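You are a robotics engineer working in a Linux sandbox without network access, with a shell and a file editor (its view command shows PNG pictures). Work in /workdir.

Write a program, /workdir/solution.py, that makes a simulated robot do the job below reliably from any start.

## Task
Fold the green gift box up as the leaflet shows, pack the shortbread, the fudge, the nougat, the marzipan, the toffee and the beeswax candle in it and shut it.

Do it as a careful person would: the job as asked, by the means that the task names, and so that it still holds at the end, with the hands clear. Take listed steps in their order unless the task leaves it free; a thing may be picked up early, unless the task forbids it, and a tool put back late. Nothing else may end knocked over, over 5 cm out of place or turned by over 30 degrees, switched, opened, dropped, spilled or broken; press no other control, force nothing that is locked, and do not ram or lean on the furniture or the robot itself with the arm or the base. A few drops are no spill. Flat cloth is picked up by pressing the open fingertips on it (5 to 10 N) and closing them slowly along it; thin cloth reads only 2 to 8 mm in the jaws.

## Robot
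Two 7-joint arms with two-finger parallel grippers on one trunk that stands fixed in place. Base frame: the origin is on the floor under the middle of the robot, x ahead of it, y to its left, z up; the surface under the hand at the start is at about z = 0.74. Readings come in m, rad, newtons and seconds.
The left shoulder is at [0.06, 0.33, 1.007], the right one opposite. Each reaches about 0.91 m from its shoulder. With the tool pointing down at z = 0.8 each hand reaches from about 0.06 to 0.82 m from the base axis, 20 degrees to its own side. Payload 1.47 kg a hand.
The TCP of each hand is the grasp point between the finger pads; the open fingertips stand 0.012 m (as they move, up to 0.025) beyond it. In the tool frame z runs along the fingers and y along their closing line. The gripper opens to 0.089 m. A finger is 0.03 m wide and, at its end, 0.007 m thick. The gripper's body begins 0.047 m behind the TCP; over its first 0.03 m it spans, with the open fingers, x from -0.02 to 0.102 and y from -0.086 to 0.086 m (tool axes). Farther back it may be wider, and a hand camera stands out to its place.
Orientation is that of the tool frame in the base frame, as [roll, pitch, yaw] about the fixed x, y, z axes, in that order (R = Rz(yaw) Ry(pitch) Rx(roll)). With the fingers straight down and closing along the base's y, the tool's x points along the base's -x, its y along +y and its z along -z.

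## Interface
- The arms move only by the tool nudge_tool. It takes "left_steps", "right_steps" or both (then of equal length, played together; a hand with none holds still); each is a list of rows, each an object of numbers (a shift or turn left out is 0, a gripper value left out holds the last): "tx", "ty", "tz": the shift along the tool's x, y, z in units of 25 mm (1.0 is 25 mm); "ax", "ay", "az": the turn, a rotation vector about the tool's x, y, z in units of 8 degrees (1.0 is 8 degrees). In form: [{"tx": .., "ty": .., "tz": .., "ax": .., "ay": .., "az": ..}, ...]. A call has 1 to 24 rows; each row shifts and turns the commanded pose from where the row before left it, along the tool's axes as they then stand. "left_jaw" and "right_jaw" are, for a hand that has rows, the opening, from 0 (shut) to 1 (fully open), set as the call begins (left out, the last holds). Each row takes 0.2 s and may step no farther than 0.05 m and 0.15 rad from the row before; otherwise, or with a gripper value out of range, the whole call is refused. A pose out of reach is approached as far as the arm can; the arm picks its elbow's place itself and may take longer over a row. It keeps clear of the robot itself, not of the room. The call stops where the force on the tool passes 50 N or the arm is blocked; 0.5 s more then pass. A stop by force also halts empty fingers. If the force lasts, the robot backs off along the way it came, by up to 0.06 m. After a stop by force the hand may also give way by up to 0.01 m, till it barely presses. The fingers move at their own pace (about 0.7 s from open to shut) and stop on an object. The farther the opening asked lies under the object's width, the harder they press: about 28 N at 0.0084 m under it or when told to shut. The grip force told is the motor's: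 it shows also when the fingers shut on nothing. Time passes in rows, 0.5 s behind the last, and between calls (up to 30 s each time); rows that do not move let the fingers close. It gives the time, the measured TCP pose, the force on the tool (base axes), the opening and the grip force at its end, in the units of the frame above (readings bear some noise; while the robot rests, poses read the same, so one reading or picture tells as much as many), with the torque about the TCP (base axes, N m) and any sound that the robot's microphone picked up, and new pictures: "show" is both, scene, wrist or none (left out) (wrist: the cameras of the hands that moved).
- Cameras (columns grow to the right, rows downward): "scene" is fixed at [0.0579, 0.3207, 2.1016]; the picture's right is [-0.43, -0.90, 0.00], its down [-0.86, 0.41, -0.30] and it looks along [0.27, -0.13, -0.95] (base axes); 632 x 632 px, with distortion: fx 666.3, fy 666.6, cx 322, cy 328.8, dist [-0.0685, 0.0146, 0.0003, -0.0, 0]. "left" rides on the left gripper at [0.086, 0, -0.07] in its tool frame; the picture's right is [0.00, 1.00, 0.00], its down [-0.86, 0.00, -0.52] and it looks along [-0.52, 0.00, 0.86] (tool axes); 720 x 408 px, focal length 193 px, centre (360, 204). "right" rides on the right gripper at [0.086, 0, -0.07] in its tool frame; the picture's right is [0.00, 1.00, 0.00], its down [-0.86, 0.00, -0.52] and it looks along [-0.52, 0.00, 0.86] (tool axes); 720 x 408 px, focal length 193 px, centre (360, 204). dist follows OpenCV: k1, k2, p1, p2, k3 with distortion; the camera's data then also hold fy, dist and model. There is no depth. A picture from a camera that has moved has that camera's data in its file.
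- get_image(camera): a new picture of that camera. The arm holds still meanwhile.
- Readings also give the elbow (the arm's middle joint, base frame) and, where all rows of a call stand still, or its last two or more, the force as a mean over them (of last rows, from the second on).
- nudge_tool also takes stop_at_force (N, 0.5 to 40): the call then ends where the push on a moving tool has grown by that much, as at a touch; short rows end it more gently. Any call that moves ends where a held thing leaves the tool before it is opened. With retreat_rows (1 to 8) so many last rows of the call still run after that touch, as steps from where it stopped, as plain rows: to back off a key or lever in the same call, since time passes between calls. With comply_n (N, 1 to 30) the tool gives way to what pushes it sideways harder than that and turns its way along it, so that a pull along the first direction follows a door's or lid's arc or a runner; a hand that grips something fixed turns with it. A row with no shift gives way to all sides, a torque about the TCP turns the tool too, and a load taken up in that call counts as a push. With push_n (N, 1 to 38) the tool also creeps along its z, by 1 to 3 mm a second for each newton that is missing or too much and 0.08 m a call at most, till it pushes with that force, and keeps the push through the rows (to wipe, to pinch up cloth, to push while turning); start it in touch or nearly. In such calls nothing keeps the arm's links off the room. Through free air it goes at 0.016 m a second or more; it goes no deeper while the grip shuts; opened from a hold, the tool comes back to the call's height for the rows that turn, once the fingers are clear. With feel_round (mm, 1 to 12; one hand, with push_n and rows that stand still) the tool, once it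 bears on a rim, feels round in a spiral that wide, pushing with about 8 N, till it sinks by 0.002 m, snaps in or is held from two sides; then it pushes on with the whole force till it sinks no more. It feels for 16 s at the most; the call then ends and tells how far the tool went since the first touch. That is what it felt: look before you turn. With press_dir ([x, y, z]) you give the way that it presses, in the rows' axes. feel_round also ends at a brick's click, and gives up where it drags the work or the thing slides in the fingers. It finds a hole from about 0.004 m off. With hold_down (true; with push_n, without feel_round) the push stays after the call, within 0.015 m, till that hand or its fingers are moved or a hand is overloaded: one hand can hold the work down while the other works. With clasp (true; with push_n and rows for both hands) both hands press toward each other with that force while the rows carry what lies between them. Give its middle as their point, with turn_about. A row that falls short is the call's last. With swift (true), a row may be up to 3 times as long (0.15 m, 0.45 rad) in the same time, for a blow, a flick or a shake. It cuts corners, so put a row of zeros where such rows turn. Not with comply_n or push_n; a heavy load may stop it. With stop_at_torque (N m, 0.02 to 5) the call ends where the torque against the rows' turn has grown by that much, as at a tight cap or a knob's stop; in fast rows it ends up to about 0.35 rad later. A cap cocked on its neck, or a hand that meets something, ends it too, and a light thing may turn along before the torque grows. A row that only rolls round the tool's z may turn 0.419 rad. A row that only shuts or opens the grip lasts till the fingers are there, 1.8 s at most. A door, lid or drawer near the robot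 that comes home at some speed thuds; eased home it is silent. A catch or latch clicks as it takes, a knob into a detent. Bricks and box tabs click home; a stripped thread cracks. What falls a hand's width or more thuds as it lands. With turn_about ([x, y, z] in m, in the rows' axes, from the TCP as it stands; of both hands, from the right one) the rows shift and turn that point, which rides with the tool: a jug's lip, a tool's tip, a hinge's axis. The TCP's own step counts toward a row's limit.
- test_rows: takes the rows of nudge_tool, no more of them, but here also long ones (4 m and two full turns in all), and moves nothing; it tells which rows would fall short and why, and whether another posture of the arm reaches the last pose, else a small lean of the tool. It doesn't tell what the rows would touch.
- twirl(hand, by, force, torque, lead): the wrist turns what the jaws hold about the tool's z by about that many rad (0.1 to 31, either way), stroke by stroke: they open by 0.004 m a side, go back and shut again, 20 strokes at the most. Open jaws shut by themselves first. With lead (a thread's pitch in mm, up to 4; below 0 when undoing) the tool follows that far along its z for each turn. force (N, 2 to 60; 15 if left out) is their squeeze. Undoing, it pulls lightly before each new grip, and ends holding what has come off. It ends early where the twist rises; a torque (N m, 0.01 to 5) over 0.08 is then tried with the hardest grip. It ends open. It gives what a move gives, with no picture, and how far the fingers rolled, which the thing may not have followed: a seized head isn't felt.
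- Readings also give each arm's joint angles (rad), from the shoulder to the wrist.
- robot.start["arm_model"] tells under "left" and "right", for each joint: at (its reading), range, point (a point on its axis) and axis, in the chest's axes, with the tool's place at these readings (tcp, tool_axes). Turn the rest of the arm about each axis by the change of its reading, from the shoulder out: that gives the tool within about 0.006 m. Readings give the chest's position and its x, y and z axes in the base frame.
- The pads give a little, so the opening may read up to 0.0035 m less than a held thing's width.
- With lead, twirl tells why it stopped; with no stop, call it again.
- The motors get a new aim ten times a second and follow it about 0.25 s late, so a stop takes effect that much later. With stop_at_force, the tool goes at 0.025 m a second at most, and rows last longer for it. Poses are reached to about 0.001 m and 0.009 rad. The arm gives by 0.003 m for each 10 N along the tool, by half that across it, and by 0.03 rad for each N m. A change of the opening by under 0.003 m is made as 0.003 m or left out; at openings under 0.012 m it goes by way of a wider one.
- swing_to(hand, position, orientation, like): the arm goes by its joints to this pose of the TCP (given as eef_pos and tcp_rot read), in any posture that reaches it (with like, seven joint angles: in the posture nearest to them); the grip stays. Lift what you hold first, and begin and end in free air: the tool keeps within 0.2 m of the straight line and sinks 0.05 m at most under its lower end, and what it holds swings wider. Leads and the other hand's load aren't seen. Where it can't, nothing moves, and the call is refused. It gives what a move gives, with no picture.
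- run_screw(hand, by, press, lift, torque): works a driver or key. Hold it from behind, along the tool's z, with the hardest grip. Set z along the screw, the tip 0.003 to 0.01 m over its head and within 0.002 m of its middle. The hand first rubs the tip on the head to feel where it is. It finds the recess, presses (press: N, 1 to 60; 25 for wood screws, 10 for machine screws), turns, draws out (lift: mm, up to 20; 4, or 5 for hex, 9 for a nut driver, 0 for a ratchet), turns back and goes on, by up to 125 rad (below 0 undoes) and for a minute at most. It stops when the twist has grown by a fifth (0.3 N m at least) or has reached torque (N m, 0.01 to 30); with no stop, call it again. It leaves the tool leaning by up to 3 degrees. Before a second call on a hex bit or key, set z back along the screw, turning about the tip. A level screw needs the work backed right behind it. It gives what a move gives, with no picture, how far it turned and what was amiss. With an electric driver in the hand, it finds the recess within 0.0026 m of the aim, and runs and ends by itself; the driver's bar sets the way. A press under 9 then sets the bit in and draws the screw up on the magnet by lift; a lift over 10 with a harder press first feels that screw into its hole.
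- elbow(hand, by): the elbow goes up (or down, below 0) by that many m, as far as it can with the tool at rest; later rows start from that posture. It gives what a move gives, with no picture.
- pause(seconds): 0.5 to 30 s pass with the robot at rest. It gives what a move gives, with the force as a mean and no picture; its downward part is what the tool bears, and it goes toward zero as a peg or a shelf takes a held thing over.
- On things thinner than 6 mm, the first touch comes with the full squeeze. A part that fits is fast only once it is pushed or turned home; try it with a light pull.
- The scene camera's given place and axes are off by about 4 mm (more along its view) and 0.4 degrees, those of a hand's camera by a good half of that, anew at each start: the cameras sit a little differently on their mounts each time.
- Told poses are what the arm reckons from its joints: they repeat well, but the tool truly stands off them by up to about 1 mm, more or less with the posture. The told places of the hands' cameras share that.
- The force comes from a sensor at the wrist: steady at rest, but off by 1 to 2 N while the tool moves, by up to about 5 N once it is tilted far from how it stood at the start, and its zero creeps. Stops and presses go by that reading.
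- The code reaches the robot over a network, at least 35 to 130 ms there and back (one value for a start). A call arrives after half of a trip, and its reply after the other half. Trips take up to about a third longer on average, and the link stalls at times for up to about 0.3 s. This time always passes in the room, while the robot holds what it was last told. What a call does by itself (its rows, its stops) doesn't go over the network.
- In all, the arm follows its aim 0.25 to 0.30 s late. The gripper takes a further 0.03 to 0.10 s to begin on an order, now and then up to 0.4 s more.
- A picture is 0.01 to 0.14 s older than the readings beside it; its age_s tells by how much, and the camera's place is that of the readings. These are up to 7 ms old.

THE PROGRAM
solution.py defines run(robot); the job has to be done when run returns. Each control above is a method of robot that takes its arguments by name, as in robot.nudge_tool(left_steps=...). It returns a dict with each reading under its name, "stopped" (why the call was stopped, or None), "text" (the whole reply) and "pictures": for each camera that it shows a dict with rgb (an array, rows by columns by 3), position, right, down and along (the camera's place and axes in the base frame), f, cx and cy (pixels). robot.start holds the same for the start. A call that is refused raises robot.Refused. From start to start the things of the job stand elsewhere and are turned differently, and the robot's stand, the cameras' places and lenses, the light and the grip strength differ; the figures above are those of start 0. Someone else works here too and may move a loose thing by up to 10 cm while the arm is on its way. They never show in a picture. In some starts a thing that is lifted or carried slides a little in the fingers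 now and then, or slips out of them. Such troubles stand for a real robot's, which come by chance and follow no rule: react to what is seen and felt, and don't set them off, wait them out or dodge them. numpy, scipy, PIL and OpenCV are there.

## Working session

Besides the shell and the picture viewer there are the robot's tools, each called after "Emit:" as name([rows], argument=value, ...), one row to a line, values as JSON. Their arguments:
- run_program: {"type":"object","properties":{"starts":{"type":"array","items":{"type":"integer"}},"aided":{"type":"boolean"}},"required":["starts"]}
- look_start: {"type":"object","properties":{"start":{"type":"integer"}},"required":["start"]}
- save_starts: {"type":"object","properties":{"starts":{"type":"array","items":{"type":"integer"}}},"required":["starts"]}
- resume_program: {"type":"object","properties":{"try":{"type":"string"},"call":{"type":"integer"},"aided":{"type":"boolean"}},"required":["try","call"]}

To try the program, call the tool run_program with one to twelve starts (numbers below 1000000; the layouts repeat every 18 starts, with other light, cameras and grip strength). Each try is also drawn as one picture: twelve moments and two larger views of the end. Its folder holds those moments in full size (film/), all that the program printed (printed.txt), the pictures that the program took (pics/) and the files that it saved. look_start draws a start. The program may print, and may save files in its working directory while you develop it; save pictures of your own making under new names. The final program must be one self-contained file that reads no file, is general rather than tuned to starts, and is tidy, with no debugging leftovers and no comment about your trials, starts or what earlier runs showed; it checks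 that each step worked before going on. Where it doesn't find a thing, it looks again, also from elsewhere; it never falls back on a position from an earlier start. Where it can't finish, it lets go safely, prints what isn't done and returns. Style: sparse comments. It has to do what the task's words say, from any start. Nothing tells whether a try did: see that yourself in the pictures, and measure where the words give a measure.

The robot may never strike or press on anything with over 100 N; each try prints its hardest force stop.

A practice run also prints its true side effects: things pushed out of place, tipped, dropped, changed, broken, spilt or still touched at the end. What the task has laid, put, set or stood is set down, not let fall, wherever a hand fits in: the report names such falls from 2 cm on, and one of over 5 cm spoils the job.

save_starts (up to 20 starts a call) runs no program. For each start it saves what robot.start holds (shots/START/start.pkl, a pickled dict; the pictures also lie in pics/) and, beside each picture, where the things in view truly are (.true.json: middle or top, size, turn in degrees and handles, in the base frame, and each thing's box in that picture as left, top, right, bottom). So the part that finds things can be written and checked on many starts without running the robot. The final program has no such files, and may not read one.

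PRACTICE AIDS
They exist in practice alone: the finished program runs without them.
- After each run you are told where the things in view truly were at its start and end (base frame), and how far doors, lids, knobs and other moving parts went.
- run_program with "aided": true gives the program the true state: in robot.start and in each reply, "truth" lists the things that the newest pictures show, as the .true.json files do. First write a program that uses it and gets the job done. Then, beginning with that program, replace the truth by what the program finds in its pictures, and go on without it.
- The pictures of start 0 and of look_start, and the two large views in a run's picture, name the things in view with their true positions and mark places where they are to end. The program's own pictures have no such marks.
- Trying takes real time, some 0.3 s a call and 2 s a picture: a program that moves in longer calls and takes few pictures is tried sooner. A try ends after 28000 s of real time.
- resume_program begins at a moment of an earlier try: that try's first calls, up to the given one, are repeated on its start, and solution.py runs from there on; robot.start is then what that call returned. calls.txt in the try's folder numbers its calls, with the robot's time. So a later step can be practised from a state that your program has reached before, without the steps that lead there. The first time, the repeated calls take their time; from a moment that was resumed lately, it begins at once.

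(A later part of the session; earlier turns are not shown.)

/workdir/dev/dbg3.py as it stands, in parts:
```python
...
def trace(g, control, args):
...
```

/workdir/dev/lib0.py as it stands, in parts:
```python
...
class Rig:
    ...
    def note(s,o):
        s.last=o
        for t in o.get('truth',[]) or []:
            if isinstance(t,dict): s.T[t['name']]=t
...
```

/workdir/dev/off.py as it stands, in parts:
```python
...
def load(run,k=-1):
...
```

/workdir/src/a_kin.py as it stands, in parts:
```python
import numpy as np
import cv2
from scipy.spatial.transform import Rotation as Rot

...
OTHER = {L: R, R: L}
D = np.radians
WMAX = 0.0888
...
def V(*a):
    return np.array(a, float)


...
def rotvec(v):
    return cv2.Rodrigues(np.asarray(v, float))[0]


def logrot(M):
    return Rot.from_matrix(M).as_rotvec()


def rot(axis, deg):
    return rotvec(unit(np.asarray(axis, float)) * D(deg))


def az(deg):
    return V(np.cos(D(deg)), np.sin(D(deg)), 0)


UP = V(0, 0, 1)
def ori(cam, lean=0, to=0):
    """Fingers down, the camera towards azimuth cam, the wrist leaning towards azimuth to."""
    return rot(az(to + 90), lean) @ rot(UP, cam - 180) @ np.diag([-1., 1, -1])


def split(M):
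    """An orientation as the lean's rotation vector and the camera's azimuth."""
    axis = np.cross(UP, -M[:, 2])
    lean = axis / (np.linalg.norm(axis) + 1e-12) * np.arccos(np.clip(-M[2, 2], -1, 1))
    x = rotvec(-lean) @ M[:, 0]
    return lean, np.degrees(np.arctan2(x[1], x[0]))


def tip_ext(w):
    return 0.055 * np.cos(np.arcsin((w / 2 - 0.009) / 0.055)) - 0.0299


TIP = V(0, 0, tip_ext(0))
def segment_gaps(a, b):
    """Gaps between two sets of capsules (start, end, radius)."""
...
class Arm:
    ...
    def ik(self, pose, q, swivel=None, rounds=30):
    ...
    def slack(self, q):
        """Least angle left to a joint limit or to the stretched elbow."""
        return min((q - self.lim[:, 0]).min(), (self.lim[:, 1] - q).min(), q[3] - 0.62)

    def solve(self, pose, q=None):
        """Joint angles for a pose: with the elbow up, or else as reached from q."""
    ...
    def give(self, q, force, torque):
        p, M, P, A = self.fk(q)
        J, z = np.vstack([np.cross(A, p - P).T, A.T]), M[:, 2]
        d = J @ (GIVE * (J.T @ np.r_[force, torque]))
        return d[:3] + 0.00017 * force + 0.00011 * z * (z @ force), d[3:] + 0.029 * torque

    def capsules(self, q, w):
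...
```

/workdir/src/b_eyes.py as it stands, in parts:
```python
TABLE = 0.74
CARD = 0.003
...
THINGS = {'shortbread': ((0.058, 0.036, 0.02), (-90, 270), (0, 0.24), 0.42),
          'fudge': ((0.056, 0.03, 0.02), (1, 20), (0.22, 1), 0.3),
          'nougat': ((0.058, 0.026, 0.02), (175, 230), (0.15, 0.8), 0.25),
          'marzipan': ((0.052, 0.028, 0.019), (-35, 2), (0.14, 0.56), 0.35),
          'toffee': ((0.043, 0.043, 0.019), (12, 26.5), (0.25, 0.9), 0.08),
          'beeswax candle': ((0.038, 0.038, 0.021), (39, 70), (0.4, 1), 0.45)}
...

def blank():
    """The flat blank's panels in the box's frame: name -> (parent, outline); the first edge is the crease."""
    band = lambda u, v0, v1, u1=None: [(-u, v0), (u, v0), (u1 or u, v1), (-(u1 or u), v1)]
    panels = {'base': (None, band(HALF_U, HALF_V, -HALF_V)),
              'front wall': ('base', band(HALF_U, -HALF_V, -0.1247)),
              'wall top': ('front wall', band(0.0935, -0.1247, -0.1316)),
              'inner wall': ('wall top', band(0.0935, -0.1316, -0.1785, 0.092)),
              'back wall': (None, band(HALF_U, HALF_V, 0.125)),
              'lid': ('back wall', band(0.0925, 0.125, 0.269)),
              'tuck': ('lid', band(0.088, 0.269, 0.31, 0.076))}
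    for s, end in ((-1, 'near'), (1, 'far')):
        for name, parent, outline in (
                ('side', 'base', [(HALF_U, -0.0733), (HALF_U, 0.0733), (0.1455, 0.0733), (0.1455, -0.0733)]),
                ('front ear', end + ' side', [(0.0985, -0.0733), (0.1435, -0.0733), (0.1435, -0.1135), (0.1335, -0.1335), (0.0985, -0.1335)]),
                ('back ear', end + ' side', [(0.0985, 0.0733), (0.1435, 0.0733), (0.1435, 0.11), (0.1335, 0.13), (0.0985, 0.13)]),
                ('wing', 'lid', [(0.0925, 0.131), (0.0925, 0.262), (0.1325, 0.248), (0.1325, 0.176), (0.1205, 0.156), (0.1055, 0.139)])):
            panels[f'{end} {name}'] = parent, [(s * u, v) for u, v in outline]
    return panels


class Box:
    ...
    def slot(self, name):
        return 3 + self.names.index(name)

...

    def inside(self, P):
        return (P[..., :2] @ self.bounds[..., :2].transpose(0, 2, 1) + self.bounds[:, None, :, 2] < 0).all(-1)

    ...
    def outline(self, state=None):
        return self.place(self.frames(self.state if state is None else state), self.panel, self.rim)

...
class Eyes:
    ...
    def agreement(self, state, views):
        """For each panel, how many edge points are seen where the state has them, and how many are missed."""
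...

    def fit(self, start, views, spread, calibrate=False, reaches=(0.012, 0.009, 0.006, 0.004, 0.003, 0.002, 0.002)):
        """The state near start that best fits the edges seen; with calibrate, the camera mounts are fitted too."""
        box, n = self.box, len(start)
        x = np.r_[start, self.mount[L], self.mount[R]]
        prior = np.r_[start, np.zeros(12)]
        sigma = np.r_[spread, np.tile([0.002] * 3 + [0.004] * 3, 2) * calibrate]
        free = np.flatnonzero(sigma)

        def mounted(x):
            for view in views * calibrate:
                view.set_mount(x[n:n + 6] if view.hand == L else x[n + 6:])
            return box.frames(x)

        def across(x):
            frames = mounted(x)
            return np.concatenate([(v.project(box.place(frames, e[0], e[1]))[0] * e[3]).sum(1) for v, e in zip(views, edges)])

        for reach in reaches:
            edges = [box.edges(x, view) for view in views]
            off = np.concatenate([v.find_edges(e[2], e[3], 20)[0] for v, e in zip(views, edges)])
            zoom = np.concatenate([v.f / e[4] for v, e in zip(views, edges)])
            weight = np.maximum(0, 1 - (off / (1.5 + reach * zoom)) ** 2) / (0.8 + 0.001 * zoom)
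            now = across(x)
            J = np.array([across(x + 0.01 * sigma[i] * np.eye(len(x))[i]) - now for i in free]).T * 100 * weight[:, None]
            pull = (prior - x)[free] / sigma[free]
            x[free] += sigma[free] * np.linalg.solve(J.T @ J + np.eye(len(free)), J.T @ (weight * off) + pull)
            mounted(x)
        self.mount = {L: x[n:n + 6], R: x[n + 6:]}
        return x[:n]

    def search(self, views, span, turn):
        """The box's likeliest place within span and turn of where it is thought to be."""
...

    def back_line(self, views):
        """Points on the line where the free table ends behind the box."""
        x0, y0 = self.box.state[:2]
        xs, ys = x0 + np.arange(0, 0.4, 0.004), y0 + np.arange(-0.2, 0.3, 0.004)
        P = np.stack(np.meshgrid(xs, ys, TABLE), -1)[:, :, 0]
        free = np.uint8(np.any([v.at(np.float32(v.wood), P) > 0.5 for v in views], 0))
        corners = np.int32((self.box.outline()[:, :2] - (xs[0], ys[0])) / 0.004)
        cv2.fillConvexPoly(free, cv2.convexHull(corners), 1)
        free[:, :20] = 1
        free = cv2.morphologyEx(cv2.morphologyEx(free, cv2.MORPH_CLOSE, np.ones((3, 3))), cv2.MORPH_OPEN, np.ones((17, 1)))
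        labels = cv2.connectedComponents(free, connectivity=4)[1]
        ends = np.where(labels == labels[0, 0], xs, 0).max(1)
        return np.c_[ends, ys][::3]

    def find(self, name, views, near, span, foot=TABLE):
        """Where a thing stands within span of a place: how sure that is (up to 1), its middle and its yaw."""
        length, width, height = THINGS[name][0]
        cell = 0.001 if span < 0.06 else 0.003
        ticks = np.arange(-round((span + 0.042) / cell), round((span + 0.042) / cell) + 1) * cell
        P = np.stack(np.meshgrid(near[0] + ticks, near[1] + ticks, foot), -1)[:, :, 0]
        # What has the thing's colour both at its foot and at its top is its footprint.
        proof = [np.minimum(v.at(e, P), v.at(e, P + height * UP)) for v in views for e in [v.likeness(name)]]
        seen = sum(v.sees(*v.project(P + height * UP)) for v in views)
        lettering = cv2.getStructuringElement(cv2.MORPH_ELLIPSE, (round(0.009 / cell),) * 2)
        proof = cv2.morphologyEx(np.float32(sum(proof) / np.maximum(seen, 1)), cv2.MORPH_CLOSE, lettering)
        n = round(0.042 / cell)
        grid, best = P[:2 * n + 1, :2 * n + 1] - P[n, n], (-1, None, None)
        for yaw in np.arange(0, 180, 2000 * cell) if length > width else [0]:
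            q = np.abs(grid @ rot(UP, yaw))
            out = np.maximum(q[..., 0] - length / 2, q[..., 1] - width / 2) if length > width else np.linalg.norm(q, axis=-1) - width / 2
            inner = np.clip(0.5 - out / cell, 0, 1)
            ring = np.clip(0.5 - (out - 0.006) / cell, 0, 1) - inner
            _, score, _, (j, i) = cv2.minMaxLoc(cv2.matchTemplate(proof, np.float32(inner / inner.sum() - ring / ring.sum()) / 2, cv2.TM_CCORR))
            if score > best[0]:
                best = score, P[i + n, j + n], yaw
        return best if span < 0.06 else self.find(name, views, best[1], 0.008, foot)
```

```bash
cd /workdir && cat > src/c_rig.py <<'E'


class Failed(Exception):
    pass


def lowest(M, w=0):
    """The fingertip corner (tool frame) that lies lowest with the tool turned by M."""
    return V(-0.015 * np.clip(M[2, 0] * 20, -1, 1), -(w / 2 + 0.007) * np.clip(M[2, 1] * 20, -1, 1), tip_ext(w))


def raised(pose, dz):
    return pose[0] + dz * UP, pose[1]


class Hands:
    """Moves both arms through poses (position, rotation matrix) and finds free ways for them."""

    def __init__(self, robot):
        self.robot, self.last = robot, robot.start
        self.arm = {h: Arm(robot.start, h) for h in (L, R)}
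        self.cmd = {h: self.pose(h) for h in (L, R)}
        self.jaw = {h: self.width(h) for h in (L, R)}
        self.zero = {h: np.zeros(6) for h in (L, R)}
        self.fence = self.obstacles = self.carrying = None

    def pose(self, h):
        return np.array(self.last[h + '_eef_pos']), Rot.from_euler('xyz', self.last[h + '_tcp_rot']).as_matrix()

    def joints(self, h):
        return np.array(self.last[h + '_joint angles'])

    def width(self, h):
        return self.last[h + '_gripper_width']

    def wrench(self, h):
        return np.r_[self.last[h + '_ft_force'], self.last[h + '_torque']] - self.zero[h]

    def tare(self, h):
        self.zero[h] = self.zero[h] + self.wrench(h)

    def call(self, control, **args):
        self.last = getattr(self.robot, control)(**args)
        trace(self, control, args)  # DEV
        return self.last

    def wait(self, seconds):
        self.call('pause', seconds=seconds)

    def sync(self, h):
        """Work the commanded pose out from the measured one and the load."""
        p, M = self.pose(h)
        w = self.wrench(h)
        d, r = self.arm[h].give(self.joints(h), w[:3], w[3:])
        self.cmd[h] = p - d, rotvec(-r) @ M

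    def loaded(self, h, pose, force, point):
        """The command that holds the tool at pose while force acts on that point of it."""
        q = self.arm[h].ik(pose, self.joints(h))
        d, r = self.arm[h].give(self.joints(h) if q is None else q, force, np.cross(pose[1] @ point, force))
        return pose[0] - d, rotvec(-r) @ pose[1]

    def move(self, paths, step=0.04, jaw=None, **mode):
        """Lead the hands through lists of poses. Returns why the move was stopped, or None."""
        seq, jaw = {h: [self.cmd[h]] for h in paths}, jaw or {}
        for i in range(max(map(len, paths.values()))):
            legs = {h: (seq[h][-1], P[min(i, len(P) - 1)]) for h, P in paths.items()}
            turns = {h: logrot(a[1].T @ b[1]) for h, (a, b) in legs.items()}
            n = int(np.ceil(max(max(np.linalg.norm(b[0] - a[0]) / step, np.linalg.norm(turns[h]) / 0.148, 1e-3)
                                for h, (a, b) in legs.items()) - 1e-6))
            for h, (a, b) in legs.items():
                seq[h] += [(a[0] + (b[0] - a[0]) * k / n, a[1] @ rotvec(turns[h] * k / n)) for k in range(1, n + 1)]
        for h, S in seq.items():
            Q, state, total = self.follow(h, S, self.joints(h))[0], self.state(), len(S) - 1
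            if Q and self.gap(h, Q, jaw.get(h, self.jaw[h]), state) < min(0, self.gap(h, Q[:1], self.jaw[h], state) - 0.002):
                raise Failed('the arms would meet')
        for first in range(0, total, 24):
            end, args = min(total, first + 24), dict(mode)
            for h, S in seq.items():
                rows = [np.r_[a[1].T @ (b[0] - a[0]) / 0.025, logrot(a[1].T @ b[1]) / D(8)]
                        for a, b in zip(S[first:end], S[first + 1:end + 1])]
                args[h + '_steps'] = [dict(zip(('tx', 'ty', 'tz', 'ax', 'ay', 'az'), map(float, r))) for r in rows]
                if h in jaw:
                    self.jaw[h] = jaw[h]
                    args[h + '_jaw'] = float(np.clip(jaw[h] / WMAX, 0, 1))
                self.cmd[h] = S[end]
            stopped = self.call('nudge_tool', **args)['stopped']
            stopped = stopped or ('out of reach' if 'out of reach' in self.last['text'] else None)
            if stopped or 'push_n' in mode:
                for h in (L, R) if stopped and 'limit' in stopped else seq:
                    self.sync(h)
            if stopped and 'left the tool' in stopped and not self.carrying:
                # Card that lay between the fingers counts as a held thing.
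                here = np.argmin([sum(np.linalg.norm(S[k][0] - self.cmd[h][0]) for h, S in seq.items()) for k in range(first, end)])
                return self.move({h: S[first + here + 1:] for h, S in seq.items()}, step * 1.1 if step < 0.04 else step, jaw, **mode)
            if stopped:
                return stopped

    def grip(self, h, w):
        self.move({h: [self.cmd[h]] * 3}, jaw={h: w})

    def shifted(self, h, d):
        return self.cmd[h][0] + d, self.cmd[h][1]

    def swing(self, h, pose):
        try:
            self.call('swing_to', hand=h, position=pose[0].tolist(), like=self.arm[h].solve(pose).tolist(),
                      orientation=Rot.from_matrix(pose[1]).as_euler('xyz').tolist())
        except self.robot.Refused:
            return False
        self.cmd[h] = self.pose(h) if self.last['stopped'] else pose
        return not self.last['stopped']

    def state(self):
        return {h: (self.joints(h), self.cmd[h], self.jaw[h]) for h in (L, R)}

    def follow(self, h, poses, q):
        """The joint angles along a list of poses, and how safely the arm gets through them (1: well)."""
        arm, Q = self.arm[h], []
        for pose in poses:
            q = arm.ik(pose, q)
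            if q is None:
                return None, -9
            Q.append(q)
        return Q, min(min(arm.slack(q) / 0.12, (abs(q[5]) - 0.05) / 0.2) for q in Q)

    def body(self, h, Q, w):
        return tuple(np.concatenate(x) for x in zip(*(self.arm[h].capsules(q, w) for q in Q)))

    def gap(self, h, Q, w, state):
        q, _, wide = state[OTHER[h]]
        return segment_gaps(self.body(h, Q, w), self.body(OTHER[h], [q], wide)).min()

    def room(self, body):
        """How clear (1: well) the arm stays of the leaning stands behind the fence, and its thick parts of the work."""
        P, r = np.vstack(body[:2]), np.tile(body[2], 2)
        high = P[:, 2] - TABLE
        before = (self.back(P[:, 1]) + 0.36 * high - P[:, 0]) * 0.94
        thick = (body[2] > 0.02) & (np.minimum(body[0], body[1])[:, 2] - body[2] < self.obstacles[0][:, 2].max() + 0.03)
        work = segment_gaps([x[thick] for x in body], self.obstacles).min(initial=1)
        return min((np.maximum(before, high - 0.27) - r).min() + 0.004, work) / 0.008

    def back(self, y):
        return np.interp(y, self.fence[:, 1], self.fence[:, 0])

    def glance(self, h, poses, w):
        """A quick rating of some poses by themselves, and the room that the arm takes up in them."""
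        q = self.arm[h].solve(poses[0], self.joints(h))
        Q, score = (None, -9) if q is None else self.follow(h, poses, q)
        if score <= 0:
            return score, None
        body = self.body(h, Q, w)
        return min(score, self.room(body), 1), body

    def rate(self, h, poses, w, state, beat=0):
        """How safe a path is (1: well clear of everything), and the state after it."""
        Q, score = self.follow(h, poses, state[h][0])
        if score <= beat:
            return score, None
        score = min(score, 1, self.gap(h, Q, w, state) / 0.022, self.room(self.body(h, Q, w)))
        return score, {**state, h: (Q[-1], poses[-1], w)}

    def legs(self, start, goal, floor):
        """The straight ways between two poses, turning either way round, with the fingertips above floor."""
        (la, ca), (lb, cb) = split(start[1]), split(goal[1])
        a, b = (np.maximum(p + M @ TIP, V(-9, -9, TABLE + floor)) for p, M in (start, goal))
        short = (cb - ca + 180) % 360 - 180
        for turn in (short, short - np.copysign(360, short)):
            n = int(np.ceil(max(np.linalg.norm(b - a) / 0.04, np.hypot(D(turn), np.linalg.norm(lb - la)) / 0.142, 1)))
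            turns = [(t, rotvec(la + t * (lb - la)) @ ori(ca + t * turn)) for t in np.linspace(0, 1, n + 1)]
            yield [(a + t * (b - a) - M @ TIP, M) for t, M in turns]

    def park(self, h):
        return V(0.36, 0.53 if h == L else -0.25, 0.95), ori(70 if h == L else -40)

    def route(self, h, goal, w, floor, state):
        """The best free way to a pose: its score, its poses and the state after it."""
        start = state[h][1]
        mid = (start[0] + goal[0]) / 2
        away = V(-0.04, 0.08 if h == L else -0.08, 0.03)
        vias = [(mid + d, M) for d in (away, 2 * away, V(0.06, away[1], 0.06)) for M in (goal[1], start[1])]
        best = 0, None, None
        for via in [None] + vias + [self.park(h)]:
            if via is None:
                ways = self.legs(start, goal, floor)
            else:
                ways = (a + b for a in self.legs(start, via, floor) for b in self.legs(via, goal, floor))
            for way in ways:
                score, after = self.rate(h, way + [goal], w, state, best[0])
                if score > best[0] + 0.05:
                    best = score, way + [goal], after
                if best[0] >= 0.7:
                    return best
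        return best

    def plan(self, goals, floor, lifting=None, stay=None):
        """Free ways for a list of (hand, pose, jaw), in either order. Unless it is to stay, a hand may first make way."""
        other = OTHER[goals[0][0]]
        orders = [goals, goals[::-1]][:len(goals)] + [[(other, self.park(other), self.jaw[other])] + goals] * (other != stay)
        best, now = (0, None, None), self.state()
        if lifting:
            pose = raised(self.pose(lifting), 0.06)
            now[lifting] = self.arm[lifting].ik(pose, now[lifting][0]), pose, 0
        for order in orders:
            state, total, moves = now, 1, []
            for h, goal, w in order:
                score, way, state = self.route(h, goal, w, floor, state)
                total = min(total, score)
                moves.append((h, way, w))
                if total <= best[0]:
                    break
            if total > best[0] + 0.05:
                best = total, moves, state
            if best[0] >= 0.7:
                break
        return best

    def travel(self, moves):
        """Go along planned ways. Returns False if a carried thing was lost."""
        for h, way, w in moves:
            stopped = self.move({h: way + way[-1:]}, step=0.045, jaw={h: w})
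            if stopped and 'left the tool' in stopped:
                return False
            if stopped:
                raise Failed(f'the {h} hand was stopped on its way')
            (p, M), goal = self.pose(h), way[-1]
            if np.linalg.norm(p - goal[0]) > 0.002 or np.linalg.norm(logrot(M @ goal[1].T)) > 0.015:
                note('resync', np.round((p - goal[0]) * 1000, 1), np.round(logrot(M @ goal[1].T), 3))  # DEV
                self.cmd[h] = p, M
                self.move({h: [goal] * 2})
            self.tare(h)
        return True
E
cat > src/d_bench.py <<'E'


Way = namedtuple('Way', 'hand jaw keys detail cost')
Sighting = namedtuple('Sighting', 'score middle yaw')


class Bench:
    """Keeps track of the box and the things, and brings the hands to their work."""

    def __init__(self, robot):
        self.robot, self.g, self.eyes = robot, Hands(robot), Eyes(robot.start)
        self.box, self.things, self.held = self.eyes.box, {}, None

    @property
    def centre(self):
        return V(*self.box.state[:2], TABLE)

    @property
    def axes(self):
        return rot(UP, self.box.state[2])

    def P(self, p, M, point=TIP):
        """The TCP pose that puts a point of the tool at p; p and M are in the box's frame."""
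        M = self.axes @ M
        return self.centre + self.axes @ np.asarray(p, float) - M @ point, M

    def local(self, p):
        return (p - self.centre) @ self.axes

    def at(self, h, point=TIP):
        p, M = self.g.pose(h)
        return self.local(p + M @ point)

    def force(self, h):
        return self.g.wrench(h)[:3] @ self.axes

    def pictures(self, hands=(L, R)):
        return [view for h in hands for view in self.eyes.views(self.robot.get_image(camera=h))]

    def above(self):
        """Note what stands on the table; returns a height that clears it."""
        rim = self.box.outline()
        points = np.vstack([rim[rim[:, 2] > TABLE + 0.01][::2], rim[self.box.panel == 0].mean(0)] + [t.middle for t in self.things.values()])
        radii = np.where(np.arange(len(points))[::-1] < len(self.things), 0.028, 0.002)
        self.g.obstacles = points, points, radii
        return max(0.085, rim[:, 2].max() - TABLE + 0.025)

    def go(self, ways, floor=None, stay=None):
        """Choose the best of some ways to do a thing and take the hand to its first pose."""
        g, clear, best = self.g, self.above(), (-9, None, None, 0)
        hopes = [(g.glance(way.hand, way.keys, way.jaw)[0], way) for way in ways]
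        for hope, way in sorted(((s - way.cost, way) for s, way in hopes if s > 0.1), key=lambda x: -x[0])[:25]:
            if hope < best[0] + 0.1:
                break
            score, moves, state = g.plan([(way.hand, way.keys[0], way.jaw)], floor or clear, stay=stay)
            if score > 0:
                score = min(score, g.rate(way.hand, way.keys, way.jaw, state)[0])
            if score > 0.1 and score - way.cost > best[0]:
                best = score - way.cost, way, moves, score
        if best[1] is None:
            raise Failed('there is no free way for a hand')
        note(f'arrange {best[1].hand} score {best[3]:.2f} cost {best[1].cost:.2f} 0 moves {len(best[2])} {np.round(split(self.axes.T @ best[1].keys[0][1])[1])}')  # DEV
        return best[1] if g.travel(best[2]) else None

    def look_down(self, h, place, height, turn=0):
        """Take a hand to where its camera overlooks a place."""
        cams = [(90 if h == L else 270) + turn + t for t in (0, 30, -30, 60, -60)]
        shifts = [V(x, y, 0) for x in (0, 0.06, -0.06, -0.12) for y in (0, 0.08, -0.08)]
        self.go([Way(h, WMAX, [(V(*place[:2], TABLE + height) + 0.04 * az(cam) + d, ori(cam))], None, 0.04 * i + 3 * np.linalg.norm(d))
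                 for i, cam in enumerate(cams) for d in shifts])

    def survey(self):
        """Find the blank, learn how the hand cameras sit, and map the table around it."""
        g, eyes, box = self.g, self.eyes, self.box
        first, waiting = eyes.views(self.robot.start), [L, R]
        for h, y in ((L, 0.32), (R, -0.22), (L, 0.36), (R, -0.26)):
            if h in waiting and g.swing(h, (V(0.46, y, 1.0), ori(90 if h == L else 285))):
                waiting.remove(h)
        if waiting:
            raise Failed('the arms cannot take up their posture')
        views = self.pictures()
        box.state[:3] = 0.47, 0.17, 0
        box.state = eyes.fit(eyes.search(views + first, 0.27, 60), views, box.spread(0))
        self.find_things(THINGS, views[1:])
        g.fence = eyes.back_line(views + first, self.things)
        for attempt in range(3):
            views = []
            for turn, height in ((45, 0.2), (-35, 0.16)):
                self.look_down(L, self.centre + self.axes @ V(0, 0.13, 0), height, turn)
                self.look_down(R, self.centre + self.axes @ V(0, -0.09, 0), height, -turn)
                views += self.pictures()
            box.state = eyes.fit(eyes.search(views[2:], 0.15, 30), views, box.spread(0), calibrate=True)
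            self.seen('survey', views)  # DEV
            if all(eyes.fits(box.state, [view]) for view in views):
                return
        raise Failed('the flat box is not found')

    def find_things(self, names, views):
        for name in names:
            sighting = Sighting(*self.eyes.find(name, views, self.centre - V(0, 0.24, 0), 0.33))
            note('thing', name, sighting)  # DEV
            if sighting.score > 0.55:
                self.things[name] = sighting

    def see(self, *folded):
        """Look where the box is and how its creases stand; those named may be at any angle."""
        eyes, box = self.eyes, self.box
        for attempt in range(3):
            views = self.pictures()
            state = eyes.track(box.state, views, folded)
            if not eyes.fits(state, views):
                state = eyes.track(eyes.search(views, 0.14, 35), views, folded)
            state = self.seen(folded, views, state)  # DEV
            if state is None: return  # DEV
            if eyes.fits(state, views):
                box.state = state
                return
            self.let_go()
            for h, v in ((L, 0.13), (R, -0.1)):
                self.look_down(h, self.centre + V(0, v, 0), 0.26, 40 * attempt)
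        raise Failed('the box is not recognised')

    def moved(self):
        """Look, and tell whether the box has left the place that the hands were sent to."""
        before = self.box.state[:3].copy()
        self.see()
        return (np.abs(self.box.state[:3] - before) > (0.012, 0.012, 4)).any()

    def stance(self, spot, M):
        pose = self.P(spot, M, lowest(M))
        return [raised(pose, 0.06), pose]

    def stances(self, spots):
        turns = ((0, 0), (0, -35), (0, 35), (60, -35), (-60, 35), (60, 0), (-60, 0), (90, -70), (-90, 70))
        return {h: [((*spot, CARD), ori(to + cam, lean, to + off)) for lean in (25, 33) for cam, off in turns for spot in spots[h]]
                for h, to in ((L, 90), (R, 270)) if h in spots}

    def pair(self, ways, stances):
        """The best pair of a way to work and a stance for the other hand, with the moves that lead there."""
        g, floor, rated, pairs = self.g, self.above(), {}, []
        for h in {OTHER[way.hand] for way in ways}:
            options = [(s, 0.15 + 0.002 * i) for i, s in enumerate(stances[h])]
            if self.held and self.held[0] == h and any(self.held[1] == s[0] for s in stances[h]):
                options.append((self.held[1:], 0))
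            rated[h] = [(s, cost) + g.glance(h, self.stance(*s)[1:], 0) for s, cost in options]
        for way in ways:
            score, body = g.glance(way.hand, way.keys, way.jaw)
            mine = [(min(score, steady, segment_gaps(body, other).min() / 0.025), cost, s)
                    for s, cost, steady, other in rated[OTHER[way.hand]] if min(score, steady) > 0.1]
            pairs += sorted(((hope - cost - way.cost, cost, way, s) for hope, cost, s in mine if hope > 0), key=lambda x: -x[0])[:5]
        best = -9, None
        for hope, cost, way, s in sorted(pairs, key=lambda x: -x[0])[:30]:
            if hope < best[0] + 0.1:
                break
            holder, stance = OTHER[way.hand], self.stance(*s)
            work = [(holder, stance, 0)] * (cost > 0) + [(way.hand, way.keys, way.jaw)]
            score, moves, state = g.plan([(h, poses[0], w) for h, poses, w in work], floor,
                                         self.held[0] if cost and self.held else None, None if cost else holder)
            for h, poses, w in work:
                if score > 0:
                    more, state = g.rate(h, poses, w, state)
                    score = min(score, more)
            if score > 0.15 and score - cost - way.cost > best[0]:
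                best = score - cost - way.cost, way, s, cost > 0, moves
                kept = score, cost  # DEV
        if best[1] is None:
            raise Failed('the arms cannot reach this fold')
        note(f'arrange {best[1].hand} score {kept[0]:.2f} cost {best[1].cost:.2f} {kept[1]:.2f} moves {len(best[4])} hold {best[2][0]} {np.round(split(best[2][1])[1])} {np.round(np.degrees(split(best[2][1])[0]))}')  # DEV
        return best[1:]

    def arrange(self, ways, stances, force=33):
        """Take one hand to its work and hold the box down with the other."""
        for _ in range(4):
            way, stance, anew, moves = self.pair(ways(), stances)
            if anew:
                self.let_go()
            self.g.travel(moves)
            if not self.moved():
                self.hold(OTHER[way.hand], *stance, force)
                return way
            self.let_go()
        raise Failed('the box does not stay in place')

    def hold(self, h, spot, M, force):
        g, pose = self.g, self.stance(spot, M)[1]
        if not self.held:
            g.move({h: [raised(pose, 0.04), raised(pose, 0.006)]})
            g.tare(h)
            g.move({h: [pose, g.loaded(h, pose, force * UP, lowest(M))]}, step=0.005)
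        self.held = h, spot, M
        for _ in range(3):
            self.rep(h, 'hold', lowest(M))  # DEV
            lack = force - g.wrench(h)[2]
            if abs(lack) < 4:
                return
            g.move({h: [g.loaded(h, g.cmd[h], lack * UP, lowest(M))]}, step=0.005)
        raise Failed('the box cannot be held down')

    def let_go(self):
        if self.held:
            h, self.held = self.held[0], None
            pose = self.g.pose(h)
            self.g.move({h: [pose, raised(pose, 0.004), raised(pose, 0.06)]})

    def berth(self, wish):
        """The place (x, y, yaw) nearest to wish that the box can be slid to with room to work around it."""
        start, rim = self.box.state[:3], self.local(self.box.outline()[::2])

        def gaps(place):
            P = rim @ rot(UP, place[2]).T + V(*place[:2], TABLE)
            things = [beside(name, P - t.middle, t.yaw).min() for name, t in self.things.items() if not self.packed(name)]
            return V(min(things, default=1), (self.g.back(P[:, 1]) - P[:, 0]).min())

        def cost(place):
            lack = np.maximum(0, (0.035, 0.05) - gaps(place)) / 0.012
            return (((place - wish) / (0.1, 0.1, 15)) ** 2).sum() + lack @ lack + np.abs(place - start) @ (4, 4, 0.02)

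        depth, least = max(0.23, self.g.back(start[1]) - start[0]), np.minimum(gaps(start) - 0.001, 0.006)
        places = [start + (x, y, yaw) for x in np.linspace(-0.08, 0.08, 17) for y in np.linspace(-0.135, 0.06, 14) for yaw in range(-24, 25, 4)]
        for place in sorted((p for p in places if self.g.back(start[1]) - p[0] <= depth + 1e-6), key=cost):
            if all((gaps(start + t * (place - start)) >= least).all() for t in (0.2, 0.4, 0.6, 0.8, 1)):
                return place

    def packed(self, name):
        return name in self.things and (np.abs(self.local(self.things[name].middle)[:2]) < (0.08, 0.055)).all()

    def slide(self, p, along, wish):
        """Pinch an upright wall at p and slide the box over the table to a better place."""
        g, start = self.g, self.box.state[:3].copy()
        for _ in range(4):
            self.let_go()
            start = self.box.state[:3].copy()
            shift = self.berth(wish) - start
            note('berth', start, shift)  # DEV
            if (np.abs(shift) < (0.008, 0.02, 5)).all():
                return

            def poses(M, part):
                turns = [(t * V(*shift[:2], 0), rot(UP, t * shift[2])) for t in np.linspace(0, part, 5)]
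                return [self.P(d @ self.axes + turn @ p, turn @ M) for d, turn in turns]

            turns = [(ori(cam, lean, to), lean / 100) for cam in (along, along + 180) for lean, to in ((0, 0), (12, along), (12, along + 180))]
            way = self.go([Way(h, 0.04, [raised(poses(M, part)[0], 0.045)] + poses(M, part), (M, part), cost + 0.8 * (1 - part) + 0.1 * (h == L))
                           for h in (L, R) for M, cost in turns for part in (1, 0.5)])
            if not self.moved():
                h, path = way.hand, poses(*way.detail)
                g.move({h: [raised(path[0], 0.035), path[0]]}, step=0.02)
                g.grip(h, 0)
                self.rep(h, 'pinch')  # DEV
                g.move({h: path[1:]}, step=0.012)
                g.grip(h, 0.04)
                g.move({h: [raised(path[-1], 0.06)]})
                self.box.state[:3] += way.detail[1] * shift
                if not self.moved():
                    return
E
python - <<'E'
s=open('/workdir/src/b_eyes.py').read()
s=s.replace('''def blank():''','''def beside(name, d, yaw):
    """How far points lie outside a thing's footprint; d is taken from its middle."""
    (length, width, _), q = THINGS[name][0], np.abs(d @ rot(UP, yaw))[..., :2]
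    if length == width:
        return np.linalg.norm(q, axis=-1) - width / 2
    return (q - (length / 2, width / 2)).max(-1)


def blank():''')
s=s.replace('''            q = np.abs(grid @ rot(UP, yaw))
            out = np.maximum(q[..., 0] - length / 2, q[..., 1] - width / 2) if length > width else np.linalg.norm(q, axis=-1) - width / 2
''','''            out = beside(name, grid, yaw)
''')
s=s.replace('''    def inside(self, P):''','''    def spread(self, angle):
        """How far the state may be off: by angle for the creases that have been folded."""
        return np.r_[0.02, 0.02, 5, angle * (self.state[3:] != 0)]

    def inside(self, P):''')
s=s.replace('''    def fit(self, start''','''    def fits(self, state, views):
        seen, missed = self.agreement(state, views).sum(1)
        return seen > max(30, 2 * missed)

    def track(self, state, views, folded):
        for name in folded:
            trials = np.tile(state, (58, 1))
            trials[:, self.box.slot(name)] = np.linspace(0.1, 171, 58)
            state = max(trials, key=lambda s: self.score(s, views) - 0.03 * np.abs(s - state).sum())
        return self.fit(state, views, self.box.spread(3))

    def fit(self, start''')
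s=s.replace("def back_line(self, views):","def back_line(self, views, things):").replace("np.arange(-0.2, 0.3, 0.004)","np.arange(-0.56, 0.26, 0.004)")
s=s.replace('''        free[:, :20] = 1
''','''        for thing in things.values():
            free[np.linalg.norm(P - thing.middle, axis=-1) < 0.042] = 1
        free[:, :10] = 1
''').replace("cv2.MORPH_CLOSE, np.ones((3, 3))","cv2.MORPH_CLOSE, np.ones((7, 3))")
open('/workdir/src/b_eyes.py','w').write(s)
s=open('/workdir/src/a_kin.py').read()
s=s.replace("import numpy as np\nimport cv2\n","from collections import namedtuple\n\nimport cv2\nimport numpy as np\n")
open('/workdir/src/a_kin.py','w').write(s)
E
```

```text
(no output)
```

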